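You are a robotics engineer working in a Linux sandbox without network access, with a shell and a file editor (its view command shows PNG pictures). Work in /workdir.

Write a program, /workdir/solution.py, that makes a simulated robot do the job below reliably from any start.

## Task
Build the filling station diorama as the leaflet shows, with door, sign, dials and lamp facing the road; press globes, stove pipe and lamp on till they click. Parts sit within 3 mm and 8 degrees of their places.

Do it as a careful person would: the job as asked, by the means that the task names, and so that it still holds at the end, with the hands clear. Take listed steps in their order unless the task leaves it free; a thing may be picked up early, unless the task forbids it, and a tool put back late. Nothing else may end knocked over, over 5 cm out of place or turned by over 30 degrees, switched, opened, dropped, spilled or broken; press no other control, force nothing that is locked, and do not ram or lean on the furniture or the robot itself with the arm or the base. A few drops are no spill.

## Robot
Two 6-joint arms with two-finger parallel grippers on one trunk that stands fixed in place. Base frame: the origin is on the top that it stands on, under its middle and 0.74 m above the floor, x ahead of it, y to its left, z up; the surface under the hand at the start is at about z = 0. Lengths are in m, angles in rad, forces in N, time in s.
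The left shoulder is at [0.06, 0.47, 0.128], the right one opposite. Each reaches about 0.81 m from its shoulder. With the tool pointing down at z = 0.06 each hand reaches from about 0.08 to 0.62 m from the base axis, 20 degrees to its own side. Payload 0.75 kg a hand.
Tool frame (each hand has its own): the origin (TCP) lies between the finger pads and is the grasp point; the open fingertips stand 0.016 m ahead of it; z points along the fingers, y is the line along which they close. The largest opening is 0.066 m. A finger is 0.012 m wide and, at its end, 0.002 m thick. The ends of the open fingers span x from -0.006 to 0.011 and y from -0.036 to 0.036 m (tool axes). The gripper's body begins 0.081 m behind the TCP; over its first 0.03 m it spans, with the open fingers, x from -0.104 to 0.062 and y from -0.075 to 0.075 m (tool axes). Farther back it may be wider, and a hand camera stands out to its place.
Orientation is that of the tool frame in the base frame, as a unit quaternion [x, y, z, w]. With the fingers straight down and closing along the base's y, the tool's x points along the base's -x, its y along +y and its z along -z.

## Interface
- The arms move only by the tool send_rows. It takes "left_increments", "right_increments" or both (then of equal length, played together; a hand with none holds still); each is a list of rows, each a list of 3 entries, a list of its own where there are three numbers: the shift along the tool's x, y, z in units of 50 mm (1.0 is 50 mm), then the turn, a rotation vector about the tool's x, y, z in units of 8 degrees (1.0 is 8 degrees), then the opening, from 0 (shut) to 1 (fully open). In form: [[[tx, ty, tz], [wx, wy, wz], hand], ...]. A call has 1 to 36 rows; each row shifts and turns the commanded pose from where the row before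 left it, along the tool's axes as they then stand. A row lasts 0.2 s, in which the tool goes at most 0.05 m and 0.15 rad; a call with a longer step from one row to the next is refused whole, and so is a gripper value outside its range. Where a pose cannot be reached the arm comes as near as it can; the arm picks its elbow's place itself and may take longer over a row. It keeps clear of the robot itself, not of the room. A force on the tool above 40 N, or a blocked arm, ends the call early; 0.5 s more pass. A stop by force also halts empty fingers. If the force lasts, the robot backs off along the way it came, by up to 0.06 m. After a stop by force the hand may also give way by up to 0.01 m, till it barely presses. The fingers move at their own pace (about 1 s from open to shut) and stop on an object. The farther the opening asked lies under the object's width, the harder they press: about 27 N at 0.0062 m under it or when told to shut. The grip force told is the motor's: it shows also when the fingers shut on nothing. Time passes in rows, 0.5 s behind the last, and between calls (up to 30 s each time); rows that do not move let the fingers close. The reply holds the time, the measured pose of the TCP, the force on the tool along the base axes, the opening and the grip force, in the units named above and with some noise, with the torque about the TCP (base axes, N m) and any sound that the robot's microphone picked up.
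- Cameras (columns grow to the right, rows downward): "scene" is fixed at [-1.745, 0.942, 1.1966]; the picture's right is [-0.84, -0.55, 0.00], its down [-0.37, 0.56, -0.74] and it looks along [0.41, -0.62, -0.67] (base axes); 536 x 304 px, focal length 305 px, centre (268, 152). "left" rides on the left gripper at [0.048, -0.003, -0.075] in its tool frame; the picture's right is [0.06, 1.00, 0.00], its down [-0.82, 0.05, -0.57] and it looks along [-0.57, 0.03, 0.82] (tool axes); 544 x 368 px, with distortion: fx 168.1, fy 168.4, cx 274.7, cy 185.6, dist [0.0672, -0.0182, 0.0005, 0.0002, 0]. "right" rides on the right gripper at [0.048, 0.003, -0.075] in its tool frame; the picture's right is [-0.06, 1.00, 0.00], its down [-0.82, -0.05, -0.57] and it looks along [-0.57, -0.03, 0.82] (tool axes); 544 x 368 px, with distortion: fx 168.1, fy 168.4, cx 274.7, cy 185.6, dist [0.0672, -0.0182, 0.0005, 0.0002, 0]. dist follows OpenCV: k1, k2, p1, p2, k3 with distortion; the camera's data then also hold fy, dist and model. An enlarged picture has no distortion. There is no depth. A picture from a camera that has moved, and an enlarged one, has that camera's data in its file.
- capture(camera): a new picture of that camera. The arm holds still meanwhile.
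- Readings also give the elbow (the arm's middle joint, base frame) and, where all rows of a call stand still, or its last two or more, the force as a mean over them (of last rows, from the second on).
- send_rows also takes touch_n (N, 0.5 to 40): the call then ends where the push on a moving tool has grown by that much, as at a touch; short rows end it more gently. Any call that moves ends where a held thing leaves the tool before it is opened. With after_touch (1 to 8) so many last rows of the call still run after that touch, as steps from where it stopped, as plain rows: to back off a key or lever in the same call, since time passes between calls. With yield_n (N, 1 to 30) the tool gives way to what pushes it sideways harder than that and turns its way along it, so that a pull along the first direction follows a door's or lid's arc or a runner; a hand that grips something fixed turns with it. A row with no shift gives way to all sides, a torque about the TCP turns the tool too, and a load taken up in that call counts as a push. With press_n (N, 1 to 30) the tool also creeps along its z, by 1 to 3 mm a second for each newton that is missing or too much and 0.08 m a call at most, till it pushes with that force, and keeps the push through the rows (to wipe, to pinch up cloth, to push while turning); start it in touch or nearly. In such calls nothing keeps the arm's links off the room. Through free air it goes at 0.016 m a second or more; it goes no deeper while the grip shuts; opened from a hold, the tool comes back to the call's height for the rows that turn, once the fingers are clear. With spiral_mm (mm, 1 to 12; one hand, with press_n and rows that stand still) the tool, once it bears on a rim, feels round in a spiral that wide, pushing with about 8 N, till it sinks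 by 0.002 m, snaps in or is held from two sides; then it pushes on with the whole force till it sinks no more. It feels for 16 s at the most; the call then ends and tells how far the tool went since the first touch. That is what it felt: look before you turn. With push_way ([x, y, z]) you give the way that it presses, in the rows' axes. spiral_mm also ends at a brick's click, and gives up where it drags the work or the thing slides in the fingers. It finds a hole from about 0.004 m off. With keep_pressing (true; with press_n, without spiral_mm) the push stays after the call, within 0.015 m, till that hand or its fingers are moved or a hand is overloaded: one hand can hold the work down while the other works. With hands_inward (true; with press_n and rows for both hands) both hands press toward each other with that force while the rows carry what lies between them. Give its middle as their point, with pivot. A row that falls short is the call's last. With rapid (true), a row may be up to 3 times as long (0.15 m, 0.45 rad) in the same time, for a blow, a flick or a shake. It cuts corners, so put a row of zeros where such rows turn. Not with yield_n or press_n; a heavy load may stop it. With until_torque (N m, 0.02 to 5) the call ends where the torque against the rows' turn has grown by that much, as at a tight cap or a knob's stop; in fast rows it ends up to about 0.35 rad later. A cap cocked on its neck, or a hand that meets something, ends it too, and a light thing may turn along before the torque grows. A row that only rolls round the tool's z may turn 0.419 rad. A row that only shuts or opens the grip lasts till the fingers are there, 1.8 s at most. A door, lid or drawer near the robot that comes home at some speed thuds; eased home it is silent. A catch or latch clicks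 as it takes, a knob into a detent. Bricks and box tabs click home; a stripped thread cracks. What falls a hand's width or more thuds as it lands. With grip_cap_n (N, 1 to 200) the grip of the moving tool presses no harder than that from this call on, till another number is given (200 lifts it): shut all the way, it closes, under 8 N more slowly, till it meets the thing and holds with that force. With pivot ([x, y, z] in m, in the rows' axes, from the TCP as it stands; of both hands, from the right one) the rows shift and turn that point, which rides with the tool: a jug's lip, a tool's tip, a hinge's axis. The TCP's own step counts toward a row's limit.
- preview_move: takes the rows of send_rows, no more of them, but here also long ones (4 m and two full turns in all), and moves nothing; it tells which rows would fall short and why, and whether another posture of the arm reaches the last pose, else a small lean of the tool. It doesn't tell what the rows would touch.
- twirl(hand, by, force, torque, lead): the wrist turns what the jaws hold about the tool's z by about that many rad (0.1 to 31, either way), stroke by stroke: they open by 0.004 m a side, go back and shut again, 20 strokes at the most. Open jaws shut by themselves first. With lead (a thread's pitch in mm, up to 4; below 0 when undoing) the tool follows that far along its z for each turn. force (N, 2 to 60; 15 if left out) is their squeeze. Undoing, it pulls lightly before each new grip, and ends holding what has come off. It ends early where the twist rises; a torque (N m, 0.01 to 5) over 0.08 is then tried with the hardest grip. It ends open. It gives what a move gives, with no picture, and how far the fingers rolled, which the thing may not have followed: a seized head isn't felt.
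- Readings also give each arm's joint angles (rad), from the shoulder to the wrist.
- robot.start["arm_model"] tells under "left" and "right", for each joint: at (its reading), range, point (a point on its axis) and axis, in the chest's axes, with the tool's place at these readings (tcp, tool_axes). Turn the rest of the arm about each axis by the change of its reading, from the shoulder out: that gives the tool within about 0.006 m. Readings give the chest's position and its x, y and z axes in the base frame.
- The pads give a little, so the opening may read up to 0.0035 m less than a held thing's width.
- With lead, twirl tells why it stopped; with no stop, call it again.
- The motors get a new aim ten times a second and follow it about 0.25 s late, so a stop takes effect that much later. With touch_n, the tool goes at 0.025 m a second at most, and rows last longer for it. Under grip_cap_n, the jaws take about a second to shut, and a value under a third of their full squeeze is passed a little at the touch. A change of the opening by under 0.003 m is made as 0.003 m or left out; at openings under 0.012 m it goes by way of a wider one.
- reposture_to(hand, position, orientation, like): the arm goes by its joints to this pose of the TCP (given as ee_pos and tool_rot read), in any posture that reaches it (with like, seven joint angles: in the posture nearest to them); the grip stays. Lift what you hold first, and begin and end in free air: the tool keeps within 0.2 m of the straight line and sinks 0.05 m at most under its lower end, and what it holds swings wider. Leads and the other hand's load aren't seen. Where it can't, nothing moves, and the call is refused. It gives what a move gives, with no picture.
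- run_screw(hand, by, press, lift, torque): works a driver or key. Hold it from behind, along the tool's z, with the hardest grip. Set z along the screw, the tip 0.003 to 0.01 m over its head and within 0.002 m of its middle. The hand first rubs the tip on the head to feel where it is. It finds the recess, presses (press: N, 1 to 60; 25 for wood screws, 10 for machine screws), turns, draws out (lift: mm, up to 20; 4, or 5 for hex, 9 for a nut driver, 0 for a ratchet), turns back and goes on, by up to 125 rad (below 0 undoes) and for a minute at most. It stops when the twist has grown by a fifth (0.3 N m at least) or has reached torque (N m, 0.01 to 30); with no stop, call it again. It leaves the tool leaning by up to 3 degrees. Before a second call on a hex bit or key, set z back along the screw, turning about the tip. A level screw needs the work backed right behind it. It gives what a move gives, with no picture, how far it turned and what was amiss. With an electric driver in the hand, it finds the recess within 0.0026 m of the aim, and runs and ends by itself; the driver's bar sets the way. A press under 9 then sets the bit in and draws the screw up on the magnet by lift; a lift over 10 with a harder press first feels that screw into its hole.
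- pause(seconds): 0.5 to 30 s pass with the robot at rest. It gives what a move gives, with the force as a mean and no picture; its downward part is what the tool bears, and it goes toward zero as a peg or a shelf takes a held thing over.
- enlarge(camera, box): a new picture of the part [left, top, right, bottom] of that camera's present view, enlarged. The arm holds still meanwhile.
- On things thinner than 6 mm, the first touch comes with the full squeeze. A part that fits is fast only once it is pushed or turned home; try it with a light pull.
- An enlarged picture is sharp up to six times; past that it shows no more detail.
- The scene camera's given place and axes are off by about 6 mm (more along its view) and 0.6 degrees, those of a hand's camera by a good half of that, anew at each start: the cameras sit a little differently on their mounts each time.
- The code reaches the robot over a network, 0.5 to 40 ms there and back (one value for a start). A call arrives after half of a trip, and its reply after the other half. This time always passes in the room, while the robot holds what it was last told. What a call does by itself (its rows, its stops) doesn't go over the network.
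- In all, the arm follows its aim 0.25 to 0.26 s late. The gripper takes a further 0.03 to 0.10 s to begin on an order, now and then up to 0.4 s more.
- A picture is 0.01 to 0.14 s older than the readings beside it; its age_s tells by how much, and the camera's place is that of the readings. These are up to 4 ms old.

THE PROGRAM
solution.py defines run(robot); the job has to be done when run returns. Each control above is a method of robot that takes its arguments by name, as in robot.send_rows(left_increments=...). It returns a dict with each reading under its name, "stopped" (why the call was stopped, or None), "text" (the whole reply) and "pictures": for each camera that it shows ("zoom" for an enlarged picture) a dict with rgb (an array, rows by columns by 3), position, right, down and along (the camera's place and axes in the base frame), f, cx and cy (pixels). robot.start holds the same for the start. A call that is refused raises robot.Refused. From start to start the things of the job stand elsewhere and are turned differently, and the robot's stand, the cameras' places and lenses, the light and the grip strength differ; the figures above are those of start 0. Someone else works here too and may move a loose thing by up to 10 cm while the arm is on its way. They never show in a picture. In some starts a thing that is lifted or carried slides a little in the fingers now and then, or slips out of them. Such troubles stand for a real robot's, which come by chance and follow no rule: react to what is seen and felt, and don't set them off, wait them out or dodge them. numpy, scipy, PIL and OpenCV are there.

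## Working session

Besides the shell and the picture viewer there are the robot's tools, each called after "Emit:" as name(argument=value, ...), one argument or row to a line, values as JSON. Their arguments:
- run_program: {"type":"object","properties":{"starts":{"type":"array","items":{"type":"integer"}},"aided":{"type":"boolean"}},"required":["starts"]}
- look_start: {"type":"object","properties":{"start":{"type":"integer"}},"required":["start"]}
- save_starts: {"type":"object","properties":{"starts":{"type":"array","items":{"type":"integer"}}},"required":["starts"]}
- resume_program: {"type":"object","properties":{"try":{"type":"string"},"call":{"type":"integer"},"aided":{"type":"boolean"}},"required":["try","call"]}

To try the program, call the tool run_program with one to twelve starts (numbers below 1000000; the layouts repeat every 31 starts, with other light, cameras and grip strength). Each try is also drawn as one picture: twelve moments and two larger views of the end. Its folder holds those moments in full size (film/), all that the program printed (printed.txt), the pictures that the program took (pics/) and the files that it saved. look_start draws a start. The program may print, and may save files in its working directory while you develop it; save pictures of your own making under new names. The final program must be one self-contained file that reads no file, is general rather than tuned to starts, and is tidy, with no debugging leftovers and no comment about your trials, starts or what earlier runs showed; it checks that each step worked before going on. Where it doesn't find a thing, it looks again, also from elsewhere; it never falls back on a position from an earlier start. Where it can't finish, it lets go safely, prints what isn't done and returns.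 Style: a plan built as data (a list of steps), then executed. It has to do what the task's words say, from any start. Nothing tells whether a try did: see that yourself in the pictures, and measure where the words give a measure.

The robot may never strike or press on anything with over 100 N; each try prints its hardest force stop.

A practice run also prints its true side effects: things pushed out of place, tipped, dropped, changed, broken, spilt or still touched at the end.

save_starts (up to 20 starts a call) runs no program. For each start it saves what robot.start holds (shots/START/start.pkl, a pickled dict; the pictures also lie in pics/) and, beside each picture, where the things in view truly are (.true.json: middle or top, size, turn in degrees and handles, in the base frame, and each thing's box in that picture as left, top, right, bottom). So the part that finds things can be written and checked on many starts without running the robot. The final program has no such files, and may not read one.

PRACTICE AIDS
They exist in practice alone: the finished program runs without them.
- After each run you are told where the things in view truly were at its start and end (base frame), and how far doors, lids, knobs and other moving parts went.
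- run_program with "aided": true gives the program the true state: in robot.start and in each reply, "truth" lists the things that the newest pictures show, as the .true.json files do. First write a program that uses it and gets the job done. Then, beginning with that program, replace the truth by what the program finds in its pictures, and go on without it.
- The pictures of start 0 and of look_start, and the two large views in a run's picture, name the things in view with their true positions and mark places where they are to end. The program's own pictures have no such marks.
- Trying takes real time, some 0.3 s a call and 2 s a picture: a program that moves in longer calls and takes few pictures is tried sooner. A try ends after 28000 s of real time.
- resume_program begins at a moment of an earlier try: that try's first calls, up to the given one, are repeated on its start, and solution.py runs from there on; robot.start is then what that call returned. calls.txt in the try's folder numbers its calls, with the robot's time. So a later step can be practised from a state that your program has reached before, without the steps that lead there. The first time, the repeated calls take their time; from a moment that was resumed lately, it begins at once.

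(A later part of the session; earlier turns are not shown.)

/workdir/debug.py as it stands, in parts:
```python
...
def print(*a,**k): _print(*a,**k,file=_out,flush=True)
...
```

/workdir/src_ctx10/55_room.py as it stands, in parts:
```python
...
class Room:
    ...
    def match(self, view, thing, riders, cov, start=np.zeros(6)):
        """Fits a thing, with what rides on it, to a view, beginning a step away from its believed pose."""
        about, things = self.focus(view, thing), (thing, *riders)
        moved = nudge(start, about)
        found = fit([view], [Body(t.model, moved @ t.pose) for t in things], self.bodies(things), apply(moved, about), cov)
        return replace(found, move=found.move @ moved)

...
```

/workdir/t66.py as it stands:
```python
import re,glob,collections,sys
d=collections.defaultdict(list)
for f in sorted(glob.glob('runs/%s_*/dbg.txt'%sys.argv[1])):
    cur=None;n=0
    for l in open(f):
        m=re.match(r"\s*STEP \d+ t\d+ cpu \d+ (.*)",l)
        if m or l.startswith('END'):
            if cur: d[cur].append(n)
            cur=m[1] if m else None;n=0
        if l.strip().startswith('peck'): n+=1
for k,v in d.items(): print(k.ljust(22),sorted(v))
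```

```bash
cd /workdir; for d in runs/027_*; do echo "== $d $(grep -c '' $d/dbg.txt)"; grep -E "Setback|Traceback|STEP|nowhere" $d/dbg.txt | grep -B1 -E "Setback|Traceback|nowhere" | grep -v '^--' | cut -c1-110; done; python t66.py 027
```

```text
== runs/027_start46 1406
== runs/027_start50 1266
== runs/027_start51 1440
STEP 486 t700 cpu 160 oil drum
Setback: the oil drum is not where it was thought to be.
== runs/027_start54 1436
== runs/027_start57 1310
== runs/027_start58 1336
STEP 526 t795 cpu 162 pump island
Setback: the pump island is not where it was thought to be.
== runs/027_start60 1340
== runs/027_start76 1217
== runs/027_start92 1231
== runs/027_start93 1311
counter                [1, 1, 1, 1, 1, 1, 1, 1, 1, 1]
left side wall         [1, 1, 1, 1, 1, 1, 1, 1, 2, 2]
right side wall        [1, 1, 1, 1, 1, 1, 1, 1, 2, 3]
back wall              [1, 1, 1, 1, 1, 1, 2, 2, 2, 3]
shop front             [1, 1, 1, 1, 2, 2, 2, 3, 3, 7]
roof                   [1, 1, 1, 1, 1, 1, 2, 3, 5, 10]
stove pipe             [1, 1, 1, 1, 1, 1, 1, 2, 2, 2]
sign                   [1, 1, 1, 1, 1, 1, 2, 2, 3, 5]
oil drum               [1, 1, 1, 1, 1, 1, 2, 2, 2, 3]
fence                  [1, 1, 1, 1, 1, 1, 1, 1, 2, 3]
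pump island            [1, 1, 1, 1, 1, 1, 1, 1, 2, 2]
red pump               [1, 1, 1, 1, 1, 1, 1, 2, 2, 2]
yellow pump            [1, 1, 1, 1, 1, 1, 1, 2, 4, 5]
lamp                   [1, 1, 1, 1, 1, 1, 1, 2, 2, 3]
red pump's globe       [1, 1, 1, 1, 1, 1, 1, 1, 2, 2]
yellow pump's globe    [1, 1, 1, 1, 1, 1, 1, 2, 2, 4]
```

View /workdir/runs/027_start51/film.png

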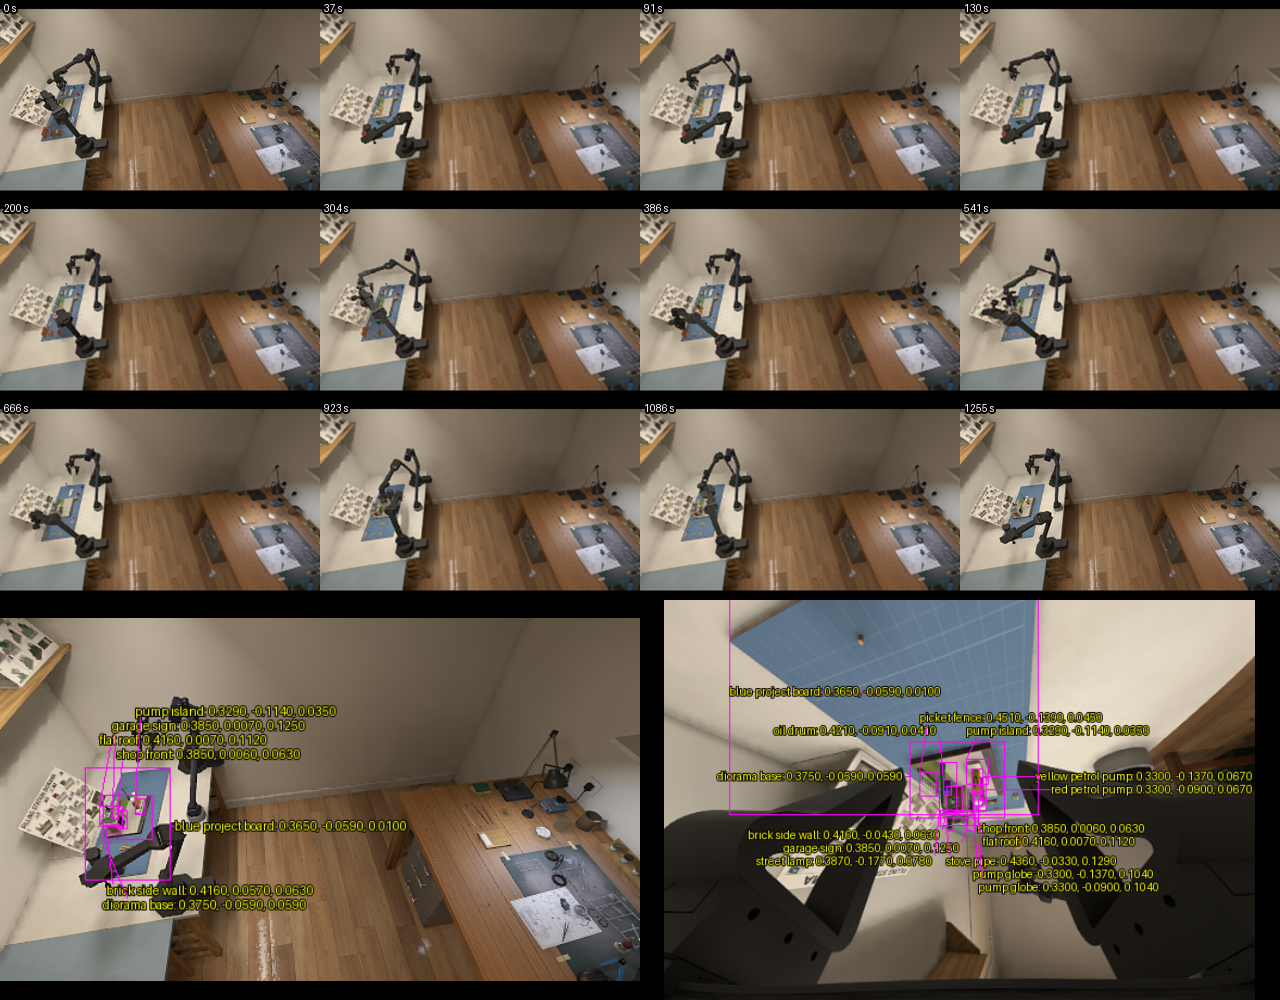

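```bash
cd /workdir && cat build.py && python build.py && cat src/00_head.py src/05_paints.py src/10_geom.py src/45_belief.py; awk 'length>125' solution.py | wc -l; awk 'length>135' solution.py | wc -l; python -m pyflakes solution.py 2>&1 | head
```

```text
import glob,sys
def source(files=None):
    return "".join(open(f).read() for f in sorted(files or glob.glob('/workdir/src/*.py'))).replace('§','')
if __name__=='__main__':
    s=source()
    for f in sys.argv[1:]: s+="\n\n"+open(f).read()
    open('/workdir/solution.py','w').write(s); print(len(s.splitlines()),'lines')
2606 lines
"""Builds the filling station diorama with two arms and their hand cameras.

Every part is modelled as a few convex solids. The models are fitted to the edges in the hand
cameras' pictures: to find the parts, to measure how the arms truly stand, and to line a held part
up with its place. Grasps and regrasps are searched for with the arms' kinematics and a model of
the gripper. The job itself is the list PLAN at the end of the file.
"""
from contextlib import suppress
from dataclasses import dataclass, replace
from functools import cached_property, lru_cache
from itertools import product
from typing import NamedTuple

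import cv2
import numpy as np
from scipy.linalg import block_diag
from scipy.spatial.transform import Rotation

MM = 0.001
DEG = np.pi / 180
X, Y, Z = np.eye(3)
HANDS = ("left", "right")



# Colour under good light; how much darker and brighter it may look (log units); how much of its
# saturation gloss may take away; how far its hue may stray; how much an edge of it is to be trusted.
PALETTE = {
    "table": ((210, 209, 202), 0.9, 0.25, 0.5, 0.045, 1.0),
    "mat": ((100, 130, 165), 0.7, 0.22, 0.15, 0.045, 1.0),
    "paving": ((195, 194, 185), 0.6, 0.22, 0.5, 0.045, 1.0),
    "road": ((97, 98, 102), 0.55, 0.25, 0.5, 0.045, 1.0),
    "floor": ((155, 119, 83), 0.7, 0.22, 0.2, 0.05, 1.0),
    "grass": ((121, 142, 77), 0.6, 0.28, 0.2, 0.07, 0.3),
    "hedge": ((88, 106, 62), 1.1, 0.25, 0.3, 0.06, 1.0),
    "walnut": ((110, 68, 47), 1.2, 0.35, 0.7, 0.06, 1.0),
    "wood": ((165, 135, 92), 1.1, 0.25, 0.45, 0.05, 1.0),
    "oak": ((230, 190, 118), 0.9, 0.2, 0.35, 0.045, 1.0),
    "cream": ((205, 197, 168), 1.2, 0.22, 0.5, 0.05, 1.0),
    "white": ((225, 225, 217), 1.25, 0.2, 0.5, 0.06, 1.0),
    "grey": ((158, 159, 156), 1.0, 0.3, 0.5, 0.055, 1.0),
    "brick": ((150, 84, 62), 0.9, 0.3, 0.35, 0.055, 1.0),
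    "green": ((55, 120, 84), 1.15, 0.3, 0.4, 0.1, 1.0),
    "glass": ((101, 130, 158), 1.1, 0.25, 0.3, 0.06, 1.0),
    "red": ((225, 58, 54), 1.2, 0.6, 0.68, 0.06, 1.0),
    "yellow": ((235, 190, 48), 1.1, 0.35, 0.5, 0.09, 1.0),
    "blue": ((46, 88, 205), 1.4, 0.3, 0.45, 0.06, 1.0),
    "black": ((52, 53, 55), 1.0, 0.45, 0.5, 0.07, 1.0),
    "hand": ((47, 47, 47), 1.0, 0.55, 0.5, 0.08, 1.0),
    "other": ((128, 128, 128), 3.0, 3.0, 0.0, 3.0, 0.0),
}
CHROMA = np.float32([[1, 0, -1], [-1, 2, -1]]).T / np.sqrt([2, 6], dtype=np.float32)


def tone(rgb):
    """A colour as its brightness (log units) and two chromaticities."""
    mean = rgb.mean(-1, keepdims=True)
    return np.concatenate([np.log(mean + 12), rgb @ CHROMA / (mean + 3)], -1)


PAINTS = list(PALETTE)
PAINT_RGB = np.array([p[0] for p in PALETTE.values()], np.float32)
PAINT_TONE = tone(PAINT_RGB)
PAINT_HUE = np.arctan2(PAINT_TONE[:, 2], PAINT_TONE[:, 1])
PAINT_RANGE = np.float32(np.c_[[p[1:5] for p in PALETTE.values()], np.cos(PAINT_HUE), np.sin(PAINT_HUE),
                               np.hypot(PAINT_TONE[:, 1], PAINT_TONE[:, 2])])
PAINT_TRUST = np.array([p[5] for p in PALETTE.values()] + [0.8])
GROUND_PAINTS = [PAINTS.index(name) for name in ("table", "mat", "paving", "road")]


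def likeness(tones, paint):
    """How well colours (as tones) suit the paints, from 0 to 1; paint -1 suits everything fairly."""
    level, a, b = np.moveaxis(tones - PAINT_TONE[paint], -1, 0)
    dark, bright, gloss, stray, cos, sin, saturation = np.moveaxis(PAINT_RANGE[paint], -1, 0)
    along, across = a * cos + b * sin, b * cos - a * sin
    grain = stray ** 2 + 9 * np.exp(-2 * tones[..., 0])
    faded = np.maximum(np.maximum(along, -gloss * saturation - along), 0)
    dimmed = np.maximum(np.maximum(level - bright, -dark - level), 0)
    misfit = across ** 2 / grain + faded ** 2 / (grain + (0.12 * saturation) ** 2) + (dimmed / 0.22) ** 2
    return np.where(paint < 0, 0.6, np.exp(-0.5 * misfit))


# ---------------------------------------------------------------- poses (4 x 4 matrices)

def frame(rot=np.eye(3), pos=(0, 0, 0)):
    out = np.zeros(np.broadcast_shapes(rot.shape[:-2], np.shape(pos)[:-1]) + (4, 4))
    out[..., :3, :3], out[..., :3, 3], out[..., 3, 3] = rot, pos, 1
    return out


def shift(x=0.0, y=0.0, z=0.0):
    return frame(pos=(x, y, z))


def spin(vector):
    return cv2.Rodrigues(np.array(vector, float))[0]


def turn(axis, angle):
    return frame(spin(np.asarray(axis) * angle))


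def rotvec(rot):
    return Rotation.from_matrix(rot[..., :3, :3]).as_rotvec()


def inv(pose):
    back = pose[..., :3, :3].swapaxes(-1, -2)
    return frame(back, -(back @ pose[..., :3, 3:])[..., 0])


def apply(pose, points):
    """One point or a list of them, moved by one pose or by each of a stack."""
    offset = pose[..., :3, 3] if np.ndim(points) == 1 else pose[..., None, :3, 3]
    return np.asarray(points) @ pose[..., :3, :3].swapaxes(-1, -2) + offset


def unit(v):
    return v / (np.linalg.norm(v, axis=-1, keepdims=True) + 1e-15)


def norm(v):
    return float(np.linalg.norm(v))


def nudge(step, about):
    """The motion that shifts the point `about` by step[:3] and turns by step[3:] around it."""
    rot = spin(step[3:])
    return frame(rot, about + step[:3] - rot @ about)


def gap(new, old, about):
    """The step for which nudge(step, about) @ old is new."""
    move = new @ inv(old)
    return np.r_[apply(move, about) - about, rotvec(move)]


def carry(offset):
    """Turns a small step about one point into the same step about a point `offset` from it."""
    out = np.eye(6)
    out[:3, 3:] = np.cross(np.eye(3), offset).T
    return out


def spread(metres, degrees):
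    """Covariance of a step, from its standard deviations."""
    return np.diag(np.r_[np.ones(3) * metres, np.ones(3) * degrees * DEG] ** 2)


# ---------------------------------------------------------------- convex solids and bodies

class Solid:
    """A convex solid spanned by a stack of rings (in mm), its edges rounded by `fillet`."""

    def __init__(self, rings, paint, fillet=0.0, crease=35.0, decal=False):
        v = np.asarray(rings, float) * MM
        nxt = np.roll(v, -1, axis=1)
        self.paint, self.fillet, self.decal = PAINTS.index(paint), fillet * MM, decal
        self.points = v.reshape(-1, 3)
        self.middle = self.points.mean(0)
        self.radius = np.linalg.norm(self.points - self.middle, axis=1).max() + 2 * self.fillet
        sides = unit(np.cross(nxt[1:] - v[:-1], v[1:] - nxt[:-1]))
        caps = unit(np.cross(v - v.mean(1, keepdims=True), nxt - v).sum(1))[[0, -1]] * [[-1], [1]]
        if caps[1] @ (v[-1].mean(0) - v[0].mean(0)) < 0:
            sides, caps = -sides, -caps
        bands = np.concatenate([np.broadcast_to(caps[0], v[:1].shape), sides,
                                np.broadcast_to(caps[1], v[:1].shape)])
        edges = [np.stack([v, nxt, bands[:-1], bands[1:]], 2).reshape(-1, 4, 3),
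                 np.stack([v[:-1], v[1:], np.roll(sides, 1, axis=1), sides], 2).reshape(-1, 4, 3)]
        self.edges = np.concatenate(edges)
        self.sharp = np.sum(self.edges[:, 2] * self.edges[:, 3], 1) < np.cos(crease * DEG)
        self.normals = np.concatenate([sides.reshape(-1, 3), caps])
        if fillet:
            bevels = unit(self.edges[self.sharp, 2] + self.edges[self.sharp, 3])
            self.normals = np.concatenate([self.normals, bevels])
        self.offsets = (self.normals @ self.points.T).max(1) + self.fillet
        if decal:
            self.edges = np.stack([v[1], nxt[1], bands[-1], bands[-1]], 1)
            self.sharp = np.ones(len(self.edges), bool)

    def depth(self, points):
        """How far points lie outside the solid (a lower bound; negative inside)."""
        return (points @ self.normals.T - self.offsets).max(-1)


class Model:
    def __init__(self, solids):
        self.solids = solids
        self.firm = [s for s in solids if not s.decal]
        self.edges = np.concatenate([s.edges for s in solids])
        self.sharp = np.concatenate([s.sharp for s in solids])
        self.fillet = np.concatenate([np.full(len(s.edges), s.fillet) for s in solids])
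        self.flat = np.concatenate([np.full(len(s.edges), s.decal) for s in solids])
        self.middles = np.array([s.middle for s in solids])
        self.radii = np.array([s.radius for s in solids])
        self.points = np.concatenate([s.points for s in self.firm])
        self.pad = np.concatenate([np.full(len(s.points), s.fillet) for s in self.firm])
        self.low = (self.points - self.pad[:, None]).min(0)
        self.high = (self.points + self.pad[:, None]).max(0)
        self.middle = (self.low + self.high) / 2
        self.radius = np.linalg.norm(self.points - self.middle, axis=1).max() + self.pad.max()


@dataclass(eq=False)
class Body:
    model: Model
    pose: np.ndarray

    @property
    def middle(self):
        return apply(self.pose, self.model.middle)


def cast(bodies, eye, rays):
    """For unit rays from one point: distance, paint, normal and body number of what each hits."""
    count = len(rays)
    dist, paint = np.full(count, 9.0), np.full(count, -1)
    normal, owner = np.zeros((count, 3)), np.full(count, -1)
    for number, body in enumerate(bodies):
        rot, model = body.pose[:3, :3], body.model
        start, ways = (eye - body.pose[:3, 3]) @ rot, rays @ rot
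        towards = model.middle - start
        if towards @ towards > model.radius ** 2 and \
                (ways @ towards).max(initial=0) ** 2 < towards @ towards - model.radius ** 2:
            continue
        towards = model.middles - start
        beyond = np.sum(towards ** 2, 1) - model.radii ** 2
        near = towards @ ways.T > np.where(beyond > 0, np.sqrt(np.abs(beyond)), -np.inf)[:, None]
        for k in np.flatnonzero(near.any(1)):
            solid, which = model.solids[k], np.flatnonzero(near[k])
            slope = ways[which] @ solid.normals.T + 1e-14
            reach = (solid.offsets - solid.normals @ start) / slope
            entry = np.where(slope < 0, reach, -np.inf)
            face = entry.argmax(1)
            first = entry[np.arange(len(which)), face]
            hit = (first > 0) & (first < np.where(slope > 0, reach, np.inf).min(1)) & (first < dist[which])
            which = which[hit]
            dist[which], paint[which], owner[which] = first[hit], solid.paint, number
            normal[which] = solid.normals[face[hit]] @ rot.T
    return dist, paint, normal, owner


def clearance(bodies, points, horizon=0.03):
    """For each point the distance to the nearest body, capped at `horizon`."""
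    out = np.full(len(points), horizon)
    centre = points.mean(0)
    extent = np.sqrt(np.sum((points - centre) ** 2, 1).max())
    for body in bodies:
        if norm(body.middle - centre) > extent + body.model.radius + horizon:
            continue
        local = (points - body.pose[:3, 3]) @ body.pose[:3, :3]
        close = np.flatnonzero(np.all((local > body.model.low - horizon) & (local < body.model.high + horizon), 1))
        if len(close):
            for solid in body.model.firm:
                out[close] = np.minimum(out[close], solid.depth(local[close]))
    return out


def box(x, y, z, paint, fillet=0.0):
    """A box between the given bounds (mm); a single number stands for plus and minus that."""
    (x0, x1), (y0, y1), (z0, z1) = (np.sort(np.ones(2) * b if np.ndim(b) else [-b, b]) + [fillet, -fillet]
                                    for b in (x, y, z))
    ring = [(x0, y0), (x1, y0), (x1, y1), (x0, y1)]
    return Solid([[(*p, h) for p in ring] for h in (z0, z1)], paint, fillet)


def lathe(profile, paint, at=(0, 0, 0), sides=24, rot=np.eye(3), crease=35.0):
    """A solid of revolution from (radius, height) pairs; with four sides a square prism."""
    angle = (np.arange(sides) + 0.5) * 2 * np.pi / sides
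    scale = np.sqrt(2) if sides == 4 else 1.0
    rings = [np.c_[scale * r * np.cos(angle), scale * r * np.sin(angle), np.full(sides, h)] for r, h in profile]
    return Solid(np.array(rings) @ rot.T + at, paint, crease=crease)


def rod(a, b, radius, paint):
    way = np.subtract(b, a)
    rot = Rotation.align_vectors([way], [Z])[0].as_matrix()
    return lathe([(radius, 0), (radius, norm(way))], paint, a, 12, rot, 100)


def decal(face, level, outline, paint, layer=1):
    """A painted patch on a face ("+z", "-y" ...) at that level; outline: two spans, or a polygon."""
    if len(outline) == 2:
        (a0, a1), (b0, b1) = (b if np.ndim(b) else (-b, b) for b in outline)
        outline = [(a0, b0), (a1, b0), (a1, b1), (a0, b1)]
    axis, lift = "xyz".index(face[1]), (0.01 if face[0] == "+" else -0.01) * layer
    return Solid([np.insert(np.array(outline, float), axis, h, axis=1) for h in (level, level + lift)],
                 paint, decal=True)


def disc(a, b, radius):
    angle = np.arange(24) * np.pi / 12
    return np.c_[a + radius * np.cos(angle), b + radius * np.sin(angle)]



# ---------------------------------------------------------------- what is believed, and how firmly

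class Belief:
    """One Kalman filter over the errors of all its members: arms, cameras, base and parts."""

    def __init__(self):
        self.cov, self.members = np.zeros((0, 0)), []

    def enrol(self, member, cov):
        self.cov = block_diag(self.cov, cov)
        self.members.append(member)
        return slice(len(self.cov) - len(cov), len(self.cov))

    def reset(self, block, cov):
        self.cov[block, :] = self.cov[:, block] = 0
        self.cov[block, block] = cov

    def relative(self, thing, other, about):
        """The step of a thing against another about a point, per unit of each error, and its covariance."""
        jac = carry(about) @ (thing.motion() - other.motion())
        return jac, jac @ self.cov @ jac.T

    def learn(self, thing, other, about, measure, noise):
        """Takes in a measurement of a thing against another; `measure` turns a prior covariance into a Fit."""
        jac, known = self.relative(thing, other, about)
        found = measure(known + noise)
        if found.support:
            gain = self.cov @ jac.T @ np.linalg.inv(known + noise)
            exact = self.cov @ jac.T @ np.linalg.inv(known + 1e-4 * noise)
            wanted = inv(other.pose) @ nudge(jac @ gain @ gap(found.move, np.eye(4), about), about) @ thing.pose
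            self.cov -= gain @ (known + noise - found.cov) @ gain.T
            self.cov = (self.cov + self.cov.T) / 2
            for _ in range(3):
                errors = exact @ gap(other.pose @ wanted, thing.pose, about)
                for member in self.members:
                    member.correct(errors[member.block])
        return found


class Thing:
    """Something rigid that rides on a parent, or stands in the room. Its error is a step in the parent's axes."""

    def __init__(self, belief, model, parent=None, pose=np.eye(4), cov=np.zeros((6, 6))):
        self.belief, self.model = belief, model
        self.centre = np.zeros(3) if model is None else model.middle
        self.block = belief.enrol(self, cov)
        self.put(parent, pose, cov)

    def put(self, parent, pose, cov):
        self.parent, self.local = parent, pose if parent is None else inv(parent.pose) @ pose
        self.belief.reset(self.block, cov)

    def loosen(self, cov):
        self.belief.cov[self.block, self.block] += cov

    def correct(self, step):
        self.local = nudge(step, apply(self.local, self.centre)) @ self.local

    @property
    def pose(self):
        return self.local if self.parent is None else self.parent.pose @ self.local

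    @property
    def middle(self):
        return apply(self.pose, self.centre)

    def motion(self):
        """The thing's step about the room's origin per unit of each error."""
        if self.parent is None:
            jac, axes = np.zeros((6, len(self.belief.cov))), np.eye(3)
        else:
            jac, axes = self.parent.motion(), self.parent.pose[:3, :3]
        jac[:, self.block] = carry(-self.middle) @ block_diag(axes, axes)
        return jac
28
3
python3.13: No module named pyflakes
```

```bash
cd /workdir && cat src/30_vision.py src/40_kin.py
```

```text
# ---------------------------------------------------------------- pictures and edge fitting

class View:
    """One picture as a pinhole camera sees it; `pose` is the camera's place in the room."""

    def __init__(self, picture):
        rgb = picture["rgb"]
        self.size = np.array(rgb.shape[1::-1])
        self.f = float(picture["f"])
        self.centre = np.array([picture["cx"], picture["cy"]]) - 0.5
        if "dist" in picture:
            given = np.array([[self.f, 0, self.centre[0]], [0, picture["fy"], self.centre[1]], [0, 0, 1]])
            self.f *= 1.065
            plain = np.array([[self.f, 0, self.centre[0]], [0, self.f, self.centre[1]], [0, 0, 1]])
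            maps = cv2.initUndistortRectifyMap(given, np.array(picture["dist"], float), None, plain,
                                               tuple(int(n) for n in self.size), cv2.CV_32FC1)
            rgb = cv2.remap(rgb, *maps, cv2.INTER_CUBIC, borderMode=cv2.BORDER_REPLICATE)
        self.rgb = rgb
        self.soft = cv2.GaussianBlur(rgb.astype(np.float32), (0, 0), 0.7)
        self.margin = 3
        axes = np.stack([picture[k] for k in ("right", "down", "along")], 1)
        self.pose = frame(Rotation.from_matrix(axes).as_matrix(), picture["position"])
        self.gain = np.ones(3, np.float32)
        self.arm, self.hand, self.oriented = None, [], False

    @property
    def eye(self):
        return self.pose[:3, 3]

    def project(self, points):
        local = (points - self.eye) @ self.pose[:3, :3]
        depth = np.maximum(local[..., 2:], 1e-4)
        return self.centre + self.f * local[..., :2] / depth, depth[..., 0]

    def rays(self, pixels):
        return unit(np.c_[(pixels - self.centre) / self.f, np.ones(len(pixels))]) @ self.pose[:3, :3].T

    def inside(self, pixels, margin=0):
        edge = self.margin + margin
        return np.all((pixels > edge) & (pixels < self.size - 1 - edge), -1)

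    def colours(self, pixels):
        grid = np.asarray(pixels, np.float32).reshape(len(pixels), -1, 2)
        got = [cv2.remap(self.soft, grid[k:k + 30000], None, cv2.INTER_LINEAR, borderMode=cv2.BORDER_REPLICATE)
               for k in range(0, len(grid), 30000)]
        return np.minimum(np.concatenate(got).reshape(*pixels.shape[:-1], 3) * self.gain, 255 * self.gain.min())

    def grid(self, step):
        u, v = np.meshgrid(*(np.arange(self.margin, n - self.margin, step, dtype=float) for n in self.size))
        return np.c_[u.ravel(), v.ravel()]

    def balance(self, bodies):
        """Sets exposure and white balance by the large level surfaces in view."""
        pixels = self.grid(14)
        _, paint, normal, _ = cast(bodies + self.hand, self.eye, self.rays(pixels))
        colours = self.soft[pixels[:, 1].astype(int), pixels[:, 0].astype(int)]
        use = np.isin(paint, GROUND_PAINTS) & (normal[:, 2] > 0.9) & (colours.max(1) < 250)
        if use.sum() > 15:
            ratio = np.log(PAINT_RGB[paint[use]] / (colours[use] + 1))
            level = ratio.mean(1, keepdims=True)
            self.gain = np.exp(np.percentile(level, 40) + np.median(ratio - level, 0)).astype(np.float32)


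@dataclass
class Outline:
    """Points on a body's visible edges, with the picture's normal and the paint on either side."""
    points: np.ndarray
    normals: np.ndarray
    paints: np.ndarray
    weights: np.ndarray
    edge: np.ndarray
    part: np.ndarray


def outline(view, body, others, spacing):
    model, rot = body.model, body.pose[:3, :3]
    to_camera = inv(view.pose) @ body.pose
    sight = apply(inv(body.pose), view.eye) - model.edges[:, 0]
    facing = np.einsum("eij,ej->ei", model.edges[:, 2:], sight) > model.fillet[:, None]
    rim = facing[:, 0] ^ facing[:, 1]
    grazing = model.flat & (np.sum(model.edges[:, 2] * unit(sight), 1) < 0.17)
    edge = np.flatnonzero(rim | (facing[:, 0] & model.sharp & ~grazing))
    a, b = apply(to_camera, model.edges[edge, 0]), apply(to_camera, model.edges[edge, 1])
    low, high = -view.centre / view.f, (view.size - view.centre) / view.f
    walls = np.array([[1, 0, -low[0]], [-1, 0, high[0]], [0, 1, -low[1]], [0, -1, high[1]], [0, 0, 1]])
    at_a, at_b = (p @ walls.T - [0, 0, 0, 0, 0.02] for p in (a, b))
    cut = at_a / (at_a - at_b + 1e-15)
    t0, t1 = np.where(at_a < 0, cut, 0).max(1), np.where(at_b < 0, cut, 1).min(1)
    keep = (t1 > t0) & ~np.any((at_a < 0) & (at_b < 0), 1)
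    edge, t0, t1, a, b = edge[keep], t0[keep], t1[keep], a[keep], b[keep]
    a, b = a + t0[:, None] * (b - a), a + t1[:, None] * (b - a)
    along = view.f * (b[:, :2] / b[:, 2:] - a[:, :2] / a[:, 2:])
    length = np.linalg.norm(along, axis=1)
    count = np.floor(np.minimum(length / spacing, 3 * np.sqrt(length / spacing)) + (edge * 0.618) % 1).astype(int)
    k = np.repeat(np.arange(len(edge)), count)
    s = (np.arange(len(k)) - np.repeat(np.cumsum(count) - count, count) + 0.5) / count[k]
    s = s * a[k, 2] / (s * a[k, 2] + (1 - s) * b[k, 2])
    part, edge = t0[k] + s * (t1 - t0)[k], edge[k]
    first, last, side, other = np.moveaxis(model.edges[edge], 1, 0)
    outward = unit(np.cross(last - first, sight[edge]))
    outward *= np.sign(np.sum(outward * (side + other), 1, keepdims=True))
    outward = np.where(rim[edge, None], outward, unit(side + other))
    points = first + part[:, None] * (last - first) + model.fillet[edge, None] * outward
    normals = unit(along[k, ::-1] * [1, -1])
    world = apply(body.pose, points)
    pixels, depth = view.project(world)
    aside = (1.8 + 0.12 * model.fillet[edge] * view.f / depth)[:, None] * normals
    probes = np.concatenate([pixels - aside, pixels + aside, pixels])
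    dist, paint, normal, owner = (x.reshape(3, len(k), *x.shape[1:])
                                  for x in cast([body] + others + view.hand, view.eye, view.rays(probes)))
    reach = np.linalg.norm(world - view.eye, axis=1)
    hidden = (dist[2] < reach - 0.5 * MM - 2 * model.fillet[edge]) | np.any(owner[:2] > len(others), 0)
    alike = paint[0] == paint[1]
    seam = alike & (np.sum(normal[0] * normal[1], 1) > 0.85) & (np.abs(dist[0] - dist[1]) < 4 * MM)
    keep = ~hidden & ~seam & np.any(owner[:2] == 0, 0) & view.inside(pixels)
    weights = np.where(alike, 0.4, 1.0) * np.where(rim[edge] | model.flat[edge], 1.0, 0.6)
    weights *= PAINT_TRUST[paint[:2]].min(0)
    keep &= weights > 0
    return Outline(points[keep], normals[keep], paint[:2].T[keep], weights[keep], edge[keep], part[keep])


def probe(view, pixels, line, reach):
    """Looks along each normal for edges between the expected paints: their offsets, merits and bare strengths."""
    steps = np.arange(-reach - 5, reach + 6)
    tangents = line.normals[:, ::-1] * [1, -1]
    spots = pixels[:, None] + steps[:, None] * line.normals[:, None]
    colours = sum(view.colours(spots + d * tangents[:, None]) for d in (-1.3, 0.0, 1.3)) / 3
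    tones = tone(colours)
    root = np.power(colours + 6, 0.8)
    slope = np.linalg.norm(root[:, 2:] - root[:, :-2], axis=2)
    left, mid, right = slope[:, 3:-5], slope[:, 4:-4], slope[:, 5:-3]
    offsets = steps[5:-5] + np.clip(0.5 * (left - right) / np.minimum(left + right - 2 * mid, -1e-6), -0.5, 0.5)
    near = (tones[:, 2:-8] + tones[:, 3:-7]) / 2, (tones[:, 7:-3] + tones[:, 8:-2]) / 2
    far = tones[:, :-10], tones[:, 10:]
    paints = line.paints.T[..., None]
    dimmer = np.min([np.where(paints[k] < 0, 9, PAINT_TONE[paints[k], 0] - near[k][..., 0]) for k in (0, 1)], 0)
    shadow = np.clip(dimmer - 0.3, 0, 0.7)[..., None] * np.float32(X)
    suits = [np.maximum(likeness(near[k] + shadow, paints[k]), 0.6 * likeness(far[k] + shadow, paints[k])) for k in (0, 1)]
    contrast = (near[1] - near[0]) ** 2 @ np.float32([3, 1, 1])
    peak = (mid >= left) & (mid > right) & view.inside(spots[:, 5:-5])
    strength = peak * mid ** 2 / (mid ** 2 + 2.2 ** 2) * contrast / (contrast + 0.07 ** 2)
    merit = strength * (0.12 + 0.88 * suits[0]) * (0.12 + 0.88 * suits[1])
    best = np.argsort(-merit, axis=1)[:, :4]
    return [np.take_along_axis(x, best, 1) for x in (offsets, merit, strength)]


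def leverage(view, body, line, pivot):
    """An outline's pixels, how far they shift for a step of the body about a point, and their noise."""
    world = apply(body.pose, line.points)
    pixels, depth = view.project(world)
    pull = np.c_[line.normals * view.f, -np.sum(line.normals * (pixels - view.centre), 1)]
    pull = (pull / depth[:, None]) @ view.pose[:3, :3].T
    return pixels, np.c_[pull, np.cross(world - pivot, pull)], np.hypot(0.6, 0.12 * MM * view.f / depth)


@dataclass
class Fit:
    move: np.ndarray
    cov: np.ndarray
    support: float = 0.0
    shape: float = 0.0
    count: int = 0


def fit(views, bodies, others, about, cov, origin=np.eye(4), spacing=7.0, loosest=25.0):
    """Finds the rigid motion of `bodies` that lays their edges on those in the views.

    The motion is expected near `origin`, with covariance `cov` about the point `about`.
    `others` only hide things and give the background. `support` tells how much of the outline
    was found in the end between the right colours, `shape` how much between any."""
    prior, move, doubt = np.linalg.inv(cov), np.eye(4), cov
    for stage in range(5):
        moved = [Body(b.model, move @ b.pose) for b in bodies]
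        pivot = apply(move, about)
        rows = []
        for view, body in product(views, moved):
            line = outline(view, body, [b for b in moved if b is not body] + others, spacing)
            if not len(line.points):
                continue
            pixels, jac, floor = leverage(view, body, line, pivot)
            loose = np.minimum(np.sqrt(np.sum((jac @ doubt) * jac, 1)), loosest)
            reach = int(np.percentile(loose, 85) * 2.5 + 4)
            rows.append((jac, *probe(view, pixels, line, reach), line.weights, floor, loose))
        if not rows:
            return Fit(move, cov)
        jac, offsets, merit, strength, weights, floor, loose = (np.concatenate(x) for x in zip(*rows))
        away = gap(move, origin, apply(origin, about))
        step = np.zeros(6)
        if stage == 0:
            step, loose = vote(jac, offsets, merit, weights, floor, away, cov)
        for share in (1.0, 0.7, 0.5, 0.3, 0.15, 0.0) if stage < 3 else (0.3, 0.0, 0.0):
            sigma = np.hypot(floor, share * loose)[:, None]
            miss = offsets - (jac @ step)[:, None]
            belief = merit * np.exp(-0.5 * (miss / (1.4 * sigma)) ** 2)
            belief /= belief.sum(1, keepdims=True) + 0.12
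            trust = belief.sum(1) * weights / (4 * sigma[:, 0] ** 2)
            aim = np.sum(belief * offsets, 1) / (belief.sum(1) + 1e-9)
            posterior = np.linalg.inv(prior + (jac.T * trust) @ jac)
            step = posterior @ (jac.T @ (trust * aim) - prior @ away)
        move = nudge(step, pivot) @ move
        doubt = 9 * posterior + 0.1 * np.outer(step, step)
        if stage and np.percentile(np.abs(jac @ step) / floor, 90) < 0.4:
            break
    support, shape = (np.max(x * np.exp(-0.5 * (miss / (2 * sigma)) ** 2), 1) @ weights / weights.sum() for x in (merit, strength))
    return Fit(move, posterior, support, shape, len(weights))


def vote(jac, offsets, merit, weights, floor, away, cov):
    """Random search for the step that most edge points agree on, and how loosely it is known."""
    rng = np.random.default_rng(0)
    some = rng.permutation(len(jac))[:260]
    root, prior = np.linalg.cholesky(cov), np.linalg.inv(cov)
    loose = np.sqrt(np.sum((jac @ cov) * jac, 1))
    steps, scale = np.array([np.zeros(6), -away]), 1.0
    for scale in (1.2, 0.5, 0.22, 0.1):
        tries = np.concatenate([steps, np.repeat(steps, 480 // len(steps), 0)
                                + scale * rng.normal(size=(480 // len(steps) * len(steps), 6)) @ root.T])
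        sigma = np.hypot(floor, 0.3 * scale * loose)[some, None]
        miss = (offsets[some] - (tries @ jac[some].T)[..., None]).astype(np.float32)
        agree = np.max(merit[some] / (1 + (miss / sigma) ** 2), 2) @ weights[some] / weights[some].sum()
        agree -= 0.004 * np.sum(((tries + away) @ prior) * (tries + away), 1)
        steps = tries[np.argsort(-agree)[:12]]
    return steps[0], 0.12 * loose


# ---------------------------------------------------------------- the arms' build
# Six angles: waist, shoulder, elbow, forearm roll, wrist pitch, wrist roll.

SHOULDER = {"left": np.array([0.06, 0.47, 0.128]), "right": np.array([0.06, -0.47, 0.128])}
JOINT_AXES = np.array([Z, Y, Y, Z, Y, Z])
LINKS = np.array([[0, 0, 0], [0.05955, 0, 0.3], [0, 0, 0.3], [0, 0, 0], [0, 0, 0], [0, 0, 0.2]])
LOWEST = np.array([-2.6, -0.6, 0.45, -2.9, 0.3, -2.95])
HIGHEST = np.array([2.6, 1.17, 2.62, 2.9, 2.12, 2.95])
STIFFNESS = np.array([70, 255, 250, 55, 105, 11])
WIDEST, FINGER_TIP, FINGER_MIDDLE, FINGER_LEAN = 0.066, 0.016, 0.0039, 0.11
FINGER_BASE = ((-28, 28), (6, 34), (-76, -45))
HOUSING_BOXES = [((-30, 32), (-78, 78), (-108, -76)), ((25, 62), (-19, 19), (-90, -68)),
                 ((-104, -28), (-24, 24), (-135, -92)), ((-30, 30), (-30, 30), (-230, -135))]
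FINGER, HOUSING = finger_model(), Model([box(*bounds, "other") for bounds in HOUSING_BOXES])
HALO = Model([box(*np.add(bounds, (-25, 25)), "other") for bounds in HOUSING_BOXES + [((-25, 25), (-35, 35), (-76, 0))]])
RIM = np.array([(x, side * y, z) for side in (-1, 1) for x, y, z in (
    (4, 38, 22), (-22, 66, -45), (22, 66, -45), (-30, 72, -76), (30, 72, -76), (62, 15, -68), (-96, 20, -92))]) * MM
MIRROR = np.diag([1.0, -1, 1, 1])


def forward(hand, q):
    """The tool's pose for one set of angles or a stack of them, and its step for a turn of each joint."""
    rot, pos, points, axes = np.eye(3), SHOULDER[hand] + 0 * q[..., :3], [], []
    for k, (axis, link) in enumerate(zip(JOINT_AXES, LINKS)):
        rot = rot @ Rotation.from_rotvec(q[..., k, None] * axis).as_matrix()
        points.append(pos)
        axes.append(rot @ axis)
        pos = pos + rot @ link
    jac = np.stack([np.concatenate([np.cross(a, pos - p), a], -1) for a, p in zip(axes, points)], -1)
    return frame(rot, pos), jac


def joints(hand, poses):
    """Joint angles for one pose or a stack of them; out of reach, the elbow angle is too small."""
    rot = poses[..., :3, :3]
    x, y, z = np.moveaxis(poses[..., :3, 3] - LINKS[5, 2] * rot[..., 2] - SHOULDER[hand], -1, 0)
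    waist, out = np.arctan2(y, x), np.hypot(x, y)
    upper, lower, crook = norm(LINKS[1]), LINKS[2, 2], np.arctan2(LINKS[1, 0], LINKS[1, 2])
    bend = np.arccos(np.clip((out ** 2 + z ** 2 - upper ** 2 - lower ** 2) / (2 * upper * lower), -1, 1))
    shoulder = np.arctan2(out, z) - np.arctan2(lower * np.sin(bend), upper + lower * np.cos(bend)) - crook
    cw, sw, cp, sp = np.cos(waist), np.sin(waist), np.cos(shoulder + bend + crook), np.sin(shoulder + bend + crook)
    forearm = np.stack([np.stack([cw * cp, sw * cp, -sp], -1), np.stack([-sw, cw, 0 * sp], -1),
                        np.stack([cw * sp, sw * sp, cp], -1)], -2)
    m = forearm @ rot
    return np.stack([waist, shoulder, bend + crook, np.arctan2(m[..., 1, 2], m[..., 0, 2]),
                     np.arccos(np.clip(m[..., 2, 2], -1, 1)), np.arctan2(m[..., 2, 1], -m[..., 2, 0])], -1)


def dead_band(q):
    """The middle and half the width of the range in which a command may lead a joint that stands still."""
    lever = forward(HANDS[0], q)[1][..., 2, :]
    upper = LINKS[1, 2] * np.sin(q[..., 1]) + LINKS[1, 0] * np.cos(q[..., 1])
    fore = LINKS[2, 2] * np.sin(q[..., 1] + q[..., 2])
    hand = -lever[..., 1] - upper - fore
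    sag, half = 0.04 * lever, np.array([1.9, 3.7, 6.5, 2.6, 2.7, 1.8]) / 1000 + 0 * q
    sag[..., 1], sag[..., 2] = -0.0535 * (upper + 0.6 * fore + 0.15 * hand), -0.042 * (0.6 * fore + 0.3 * hand)
    half[..., 1] += 0.53 * np.abs(sag[..., 1])
    return sag, half


def least_angles(q):
    """The lower ends of the joints' ranges. Turned aside, the upper arm may lean back less: a wall may be near."""
    return LOWEST + np.clip(0.38 * (np.abs(q[..., :1]) - 0.7), 0, 0.21) * np.eye(6)[1]


def forearm(hand, q):
    """Points along the forearm, from the elbow to the wrist."""
    waist, lift, bend = (q[..., k, None] for k in range(3))
    length = np.linspace(0, LINKS[2, 2], 9)
    out = LINKS[1, 2] * np.sin(lift) + LINKS[1, 0] * np.cos(lift) + length * np.sin(lift + bend)
    up = LINKS[1, 2] * np.cos(lift) - LINKS[1, 0] * np.sin(lift) + length * np.cos(lift + bend)
    return SHOULDER[hand] + np.stack([out * np.cos(waist), out * np.sin(waist), up], -1)


def off_mast(hand, q):
    """The room that the forearm has beside the mast."""
    return np.linalg.norm(forearm(hand, q)[..., :2], axis=-1).min(-1) - 0.07


def off_plinth(hand, q):
    """The room that the gripper has by its arm's plinth; the robot keeps clear as if the fingers were wide open."""
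    points = apply(forward(hand, q)[0], RIM) - SHOULDER[hand] * [1, 1, 0]
    return np.maximum(np.linalg.norm(points[..., :2], axis=-1) - 0.112, points[..., 2] - 0.112).min(-1)


def slack(hand, q):
    """How far the joints are from the ends of their comfortable range; below zero outside it."""
    by_range = np.minimum(q - least_angles(q), HIGHEST - q).min(-1)
    return np.min([by_range, 6 * off_mast(hand, q) - 0.1, 15 * off_plinth(hand, q)], 0)


def fingers(tool, opening):
    return [Body(FINGER, tool @ side @ shift(y=opening / 2)) for side in (np.eye(4), MIRROR)]


def gripper(tool, opening):
    return fingers(tool, opening) + [Body(HOUSING, tool)]


def shell(x, y, z, spacing=21):
    """Points on the faces of a box (mm)."""
    spans = [np.linspace(a, b, int(np.ceil((b - a) / spacing)) + 1) for a, b in (x, y, z)]
    return np.array([p for p in product(*spans) if p[0] in x or p[1] in y or p[2] in z]) * MM


def finger_span(back):
    """Where a finger begins and ends along the tool's x, at a distance behind its tip."""
    return -1.6 * MM - 0.39 * back, 9.4 * MM + 0.19 * back


def shut_hull():
    """Points on the shut gripper: where each lies, the room it needs, and how it moves as the fingers open."""
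    rows = [(*point, 7 * MM, 0) for bounds in HOUSING_BOXES for point in shell(*bounds)]
    rows += [(x, side * y, z, 4 * MM, side / 2) for x, y, z in shell(*FINGER_BASE, 16) for side in (-1, 1)]
    for back, side in product(np.array([0, 3, 6, 10, 14, 19, 25, 32, 40, 50, 60]) * MM, (-1, 1)):
        inner, outer = FINGER_LEAN * back, min(2 * MM + 0.47 * back, 9 * MM + 0.3 * back)
        rows += [(x, side * y, FINGER_TIP - back, 0.08 * max(back - 10 * MM, 0), side / 2)
                 for x in np.linspace(*finger_span(back), 4) for y in (inner, outer)]
    rows = np.array(rows)
    return rows[:, :3], rows[:, 3], rows[:, 4:] * Y


HULL, HULL_NEEDS, HULL_OPENS = shut_hull()


def hull(opening):
    """Points on the gripper, for one opening or for each of a list."""
    return HULL + np.asarray(opening)[..., None, None] * HULL_OPENS
```

```bash
cd /workdir && grep -hE "Setback" runs/0[12]*/dbg.txt | sed -E 's/(counter|left side wall|right side wall|back wall|shop front|roof|stove pipe|sign|oil drum|fence|pump island|red pump.s globe|yellow pump.s globe|red pump|yellow pump|lamp)/X/g' | cut -c1-110 | sort | uniq -c | sort -rn | head -40; grep -lE "left the fingers|leaves the tool|left the tool|slipped" runs/*/dbg.txt runs/*/calls.txt 2>/dev/null | head -20; head -5 runs/027_start51/calls.txt | cut -c1-300; ls runs/027_start51
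```

```text
     40 Setback: the X is not where it was thought to be.
     31 Setback: no way to grip and carry the X.
     29 Setback: the X cannot be gripped and carried as it seems to lie.
     28 Setback: send_rows was refused: row 1 steps farther than a row can; nothing moved.
     22 Setback: the X did not click.
     21 Setback: the fingers did not close on the X as they should.
     16 Setback: the X does not go in.
     14 Setback: the left arm finds no clear way.
     11 Setback: the right arm was stopped: stopped in row 2 (right hand): the force on the tool passed its limit at 4
     11 Setback: the X does not sit right.
     11 Setback: the X does not show in the fingers.
     11 Setback: the X does not show before the fingers.
     10 Setback: the left arm cannot reach there.
      6 Setback: the X was confused with the X.
      6 Setback: the X does not show over its place.
      6 Setback: it is not clear how the X lies.
      5 Setback: the fingers do not get round the X.
      5 Setback: the X has slid too far in the fingers.
      4 Setback: the right hand is held up.
      3 Setback: the right arm was stopped: stopped in row 4 (right hand): the arm was blocked (upper arm on something
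      3 Setback: the left arm was stopped: stopped in row 1 (left hand): the force on the tool passed its limit at 40 
      2 Setback: the right arm was stopped: stopped in row 3 (right hand): the force on the tool passed its limit at 4
      2 Setback: the right arm was stopped: stopped in row 1 (right hand): the arm was blocked (upper arm on something
      2 Setback: the right arm cannot reach there.
      2 Setback: the left arm was stopped: stopped in row 2 (left hand): the force on the tool passed its limit at 40 
      2 Setback: the left arm was stopped: stopped in row 1 (left hand): the force on the tool passed its limit at 42 
      2 Setback: the X is not where it was put.
      2 Setback: the X does not show in its place.
      2 <run_path>.Setback: the X is not where it was
      2     raise Setback(f"the {part.name} is not where it was")
      1 Setback: the right arm was stopped: stopped in row 8 (right hand): the force on the tool passed its limit at 4
      1 Setback: the right arm was stopped: stopped in row 6 (right hand): the force on the tool passed its limit at 4
      1 Setback: the right arm was stopped: stopped in row 6 (right hand): the arm was blocked (upper arm on something
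      1 Setback: the right arm was stopped: stopped in row 5 (right hand): the force on the tool passed its limit at 4
      1 Setback: the right arm was stopped: stopped in row 5 (right hand): the arm was blocked (upper arm on something
      1 Setback: the right arm was stopped: stopped in row 4 (right hand): the force on the tool passed its limit at 4
      1 Setback: the right arm was stopped: stopped in row 27 (right hand): the arm was blocked (upper arm on somethin
      1 Setback: the right arm was stopped: stopped in row 2 (right hand): the arm was blocked (hand on something outs
      1 Setback: the right arm was stopped: stopped in row 1 (right hand): the force on the tool passed its limit at 5
      1 Setback: the right arm has no room where it is to go.
runs/015_start1/dbg.txt
runs/020_start34/dbg.txt
1 7.4 s send_rows
2 9.0 s send_rows
3 9.0 s capture
4 9.1 s enlarge
5 9.2 s enlarge
calls.txt
ck
dbg.txt
film
film.png
log.pkl
pics
printed.txt
solution.py
```

```bash
cd /workdir && cat > t67.py <<'E'
# in-hand slides: big 'regain' moves while held
import re,glob
for f in sorted(glob.glob('runs/02[01367]_*/dbg.txt')):
    out=[];held=False
    for l in open(f):
        l=l.strip()
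        if l.startswith('grip '):
            held=' 0.0 ->' in l
        m=re.match(r"regain (\d+) t\d+ (.*?) sup (\S+) .*moved \[(.*)\]",l)
        if m and held:
            v=[float(x) for x in m[4].split()]
            if max(map(abs,v[:3]))>2.8 or (max(map(abs,v[3:]))>8 and 'globe' not in m[2]): out.append(f"{m[1]} {m[2]} {v}")
    if out: print(f[5:16],len(out),'; '.join(out)[:330])
E
python t67.py; grep -B12 -A3 "left the fingers" runs/020_start34/dbg.txt | cut -c1-170 | grep -v '^obs' | head -30
```

```text
020_start33 1 139 right side wall [1.7, 0.3, -6.1, 0.0, -0.1, 0.0]
020_start36 2 391 back wall [0.7, 4.3, 0.2, 10.0, -1.5, 0.1]; 412 back wall [0.4, -20.6, 19.7, -43.3, -1.0, 0.3]
020_start39 1 758 red pump's globe [3.9, -0.8, 0.7, 0.3, 7.5, -11.4]
020_start44 1 649 lamp [1.1, 2.9, 0.0, -7.2, 1.2, -5.5]
020_start45 3 92 left side wall [0.3, 0.2, -6.5, 0.5, -0.0, -0.3]; 235 roof [0.2, 0.5, -6.2, 1.4, -0.5, -0.4]; 382 fence [0.9, 0.3, -3.3, 2.8, -2.5, -1.1]
020_start48 3 365 sign [-0.2, 0.3, -4.5, 1.1, -0.3, -0.0]; 650 yellow pump's globe [-2.4, -5.4, -3.7, -11.1, -9.8, 72.9]; 652 yellow pump's globe [7.5, -2.7, -1.6, -3.2, 11.5, 8.0]
020_start49 1 415 fence [1.5, -0.5, -4.7, -0.1, -0.7, -0.7]
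021_start16 1 131 left side wall [-14.8, 0.9, 19.2, 0.6, 33.3, -0.8]
021_start33 1 224 left side wall [-2.8, 0.3, -11.7, 0.6, 0.4, -0.2]
021_start52 3 307 stove pipe [-3.1, 2.1, -0.8, 2.3, 1.7, 1.8]; 738 yellow pump's globe [0.7, -5.9, 0.9, -14.3, -19.0, -63.7]; 743 yellow pump's globe [4.1, -0.7, 9.4, -1.3, 43.2, 39.5]
023_start11 1 155 left side wall [0.5, 0.0, -4.5, 0.0, -0.6, 0.1]
023_start13 1 650 lamp [0.5, 3.1, 0.3, -5.3, 1.3, 8.4]
023_start16 2 92 counter [4.4, 2.7, -5.3, 5.6, -10.4, 0.0]; 117 counter [-0.5, -0.2, -6.4, -1.6, 3.4, 0.1]
023_start33 1 62 counter [2.6, 0.3, -2.1, 1.3, -12.2, -0.4]
023_start34 1 415 oil drum [0.4, -1.9, 3.2, -9.9, -1.9, -0.5]
023_start48 2 373 sign [0.1, -0.6, 5.7, -8.7, -0.1, 0.3]; 375 sign [0.1, 1.8, -4.6, 8.3, -0.9, 0.0]
026_start40 1 221 shop front [0.6, -0.1, -3.3, 0.0, -0.1, 0.1]
026_start41 1 267 stove pipe [4.0, -0.1, 0.4, -0.3, 1.2, -0.7]
026_start63 1 491 pump island [-0.2, -0.1, -3.2, 0.0, 0.6, -0.1]
027_start50 2 89 counter [-0.1, 1.6, -4.9, 4.2, 0.4, 0.3]; 270 shop front [0.7, -1.1, -3.4, -1.0, -0.5, 0.1]
027_start51 1 775 red pump's globe [-2.6, 4.2, 0.4, 6.7, 1.2, 14.1]
027_start54 1 287 back wall [0.4, -3.8, -1.3, -0.7, 0.2, -0.2]
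027_start57 1 117 left side wall [-1.1, 0.0, -3.6, 0.1, -0.2, 0.0]
027_start58 1 664 lamp [0.1, 3.5, -1.5, -4.3, 0.3, -0.0]
027_start60 2 52 counter [0.8, 0.9, 0.9, 0.3, -0.5, 10.7]; 202 back wall [0.6, 0.1, -3.1, 0.5, -0.2, 0.0]
    obs 224 l f291 base sup 0.69 sh 0.85 n 158 step [-0.5 -0.6 -0.1 -0.2  0.1  0.2]
    obs 224 l f291 board sup 0.69 sh 0.91 n 24 step [0.1 0.  0.1 0.  0.  0. ]
  search 224 shop front [308. 216.  47.] up1.0 e0.62 c0.14
    obs 224 l f291 shop front sup 0.64 sh 0.91 n 37 step [-0.1  0.   0.2  0.   0.2  0. ]
  confirm 224 t343 shop front 0.35/0.17/0.78 0.62/0.15/0.86 0.35/0.17/0.79 0.61/0.14/0.85 moved [ 0.3  0.2  0.5  0.  -0.1  0.1]
    mv 225 t344 3 off [ 1.1 -0.2 -1.5  0.   0.4 -0.3] F [ 1.  -1.6  5. ]
    obs 226 l f311 shop front sup 0.48 sh 0.89 n 53 step [-0.2 -0.4 -0.1 -0.2  0.2  0. ]
    mv 227 t345 1 off [ 0.7  0.7 -0.8  0.  -0.1  0.3] F [ 7.8 -6.7  0.1]
    mv 228 t346 1 off [ 0.5  0.4 -0.5  0.   0.  -0. ] F [ 2.8 -1.9 -5.5]
    mv 229 t347 4 off [-0.   0.2 -0.5  0.  -0.1 -0.1] F [0.4 0.3 4.8]
  grip 230 t348 0.0 -> 2.4 F 27.7 moved [-0.2 -0.1  0.4 -0.  -0.   0. ]
    mv 231 t350 5 off [-0.5  0.8 -3.  -0.1  0.1 -0.1] F [ 0.3  0.4 -7.9]
Setback: the shop front has left the fingers.
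  grip 233 t351 14.0 -> 14.3 F 0.1 moved [-0.4  0.2 -0.9 -0.   0.2  0. ]
    mv 234 t352 4 off [ 0.2 -0.1  1.4  0.   0.   0. ] F [ 0.6 -1.1 -6.9]
    obs 236 l f179 base sup 0.45 sh 0.73 n 308 step [ 0.  -2.3 -0.1 -0.1  0.   0. ]
```

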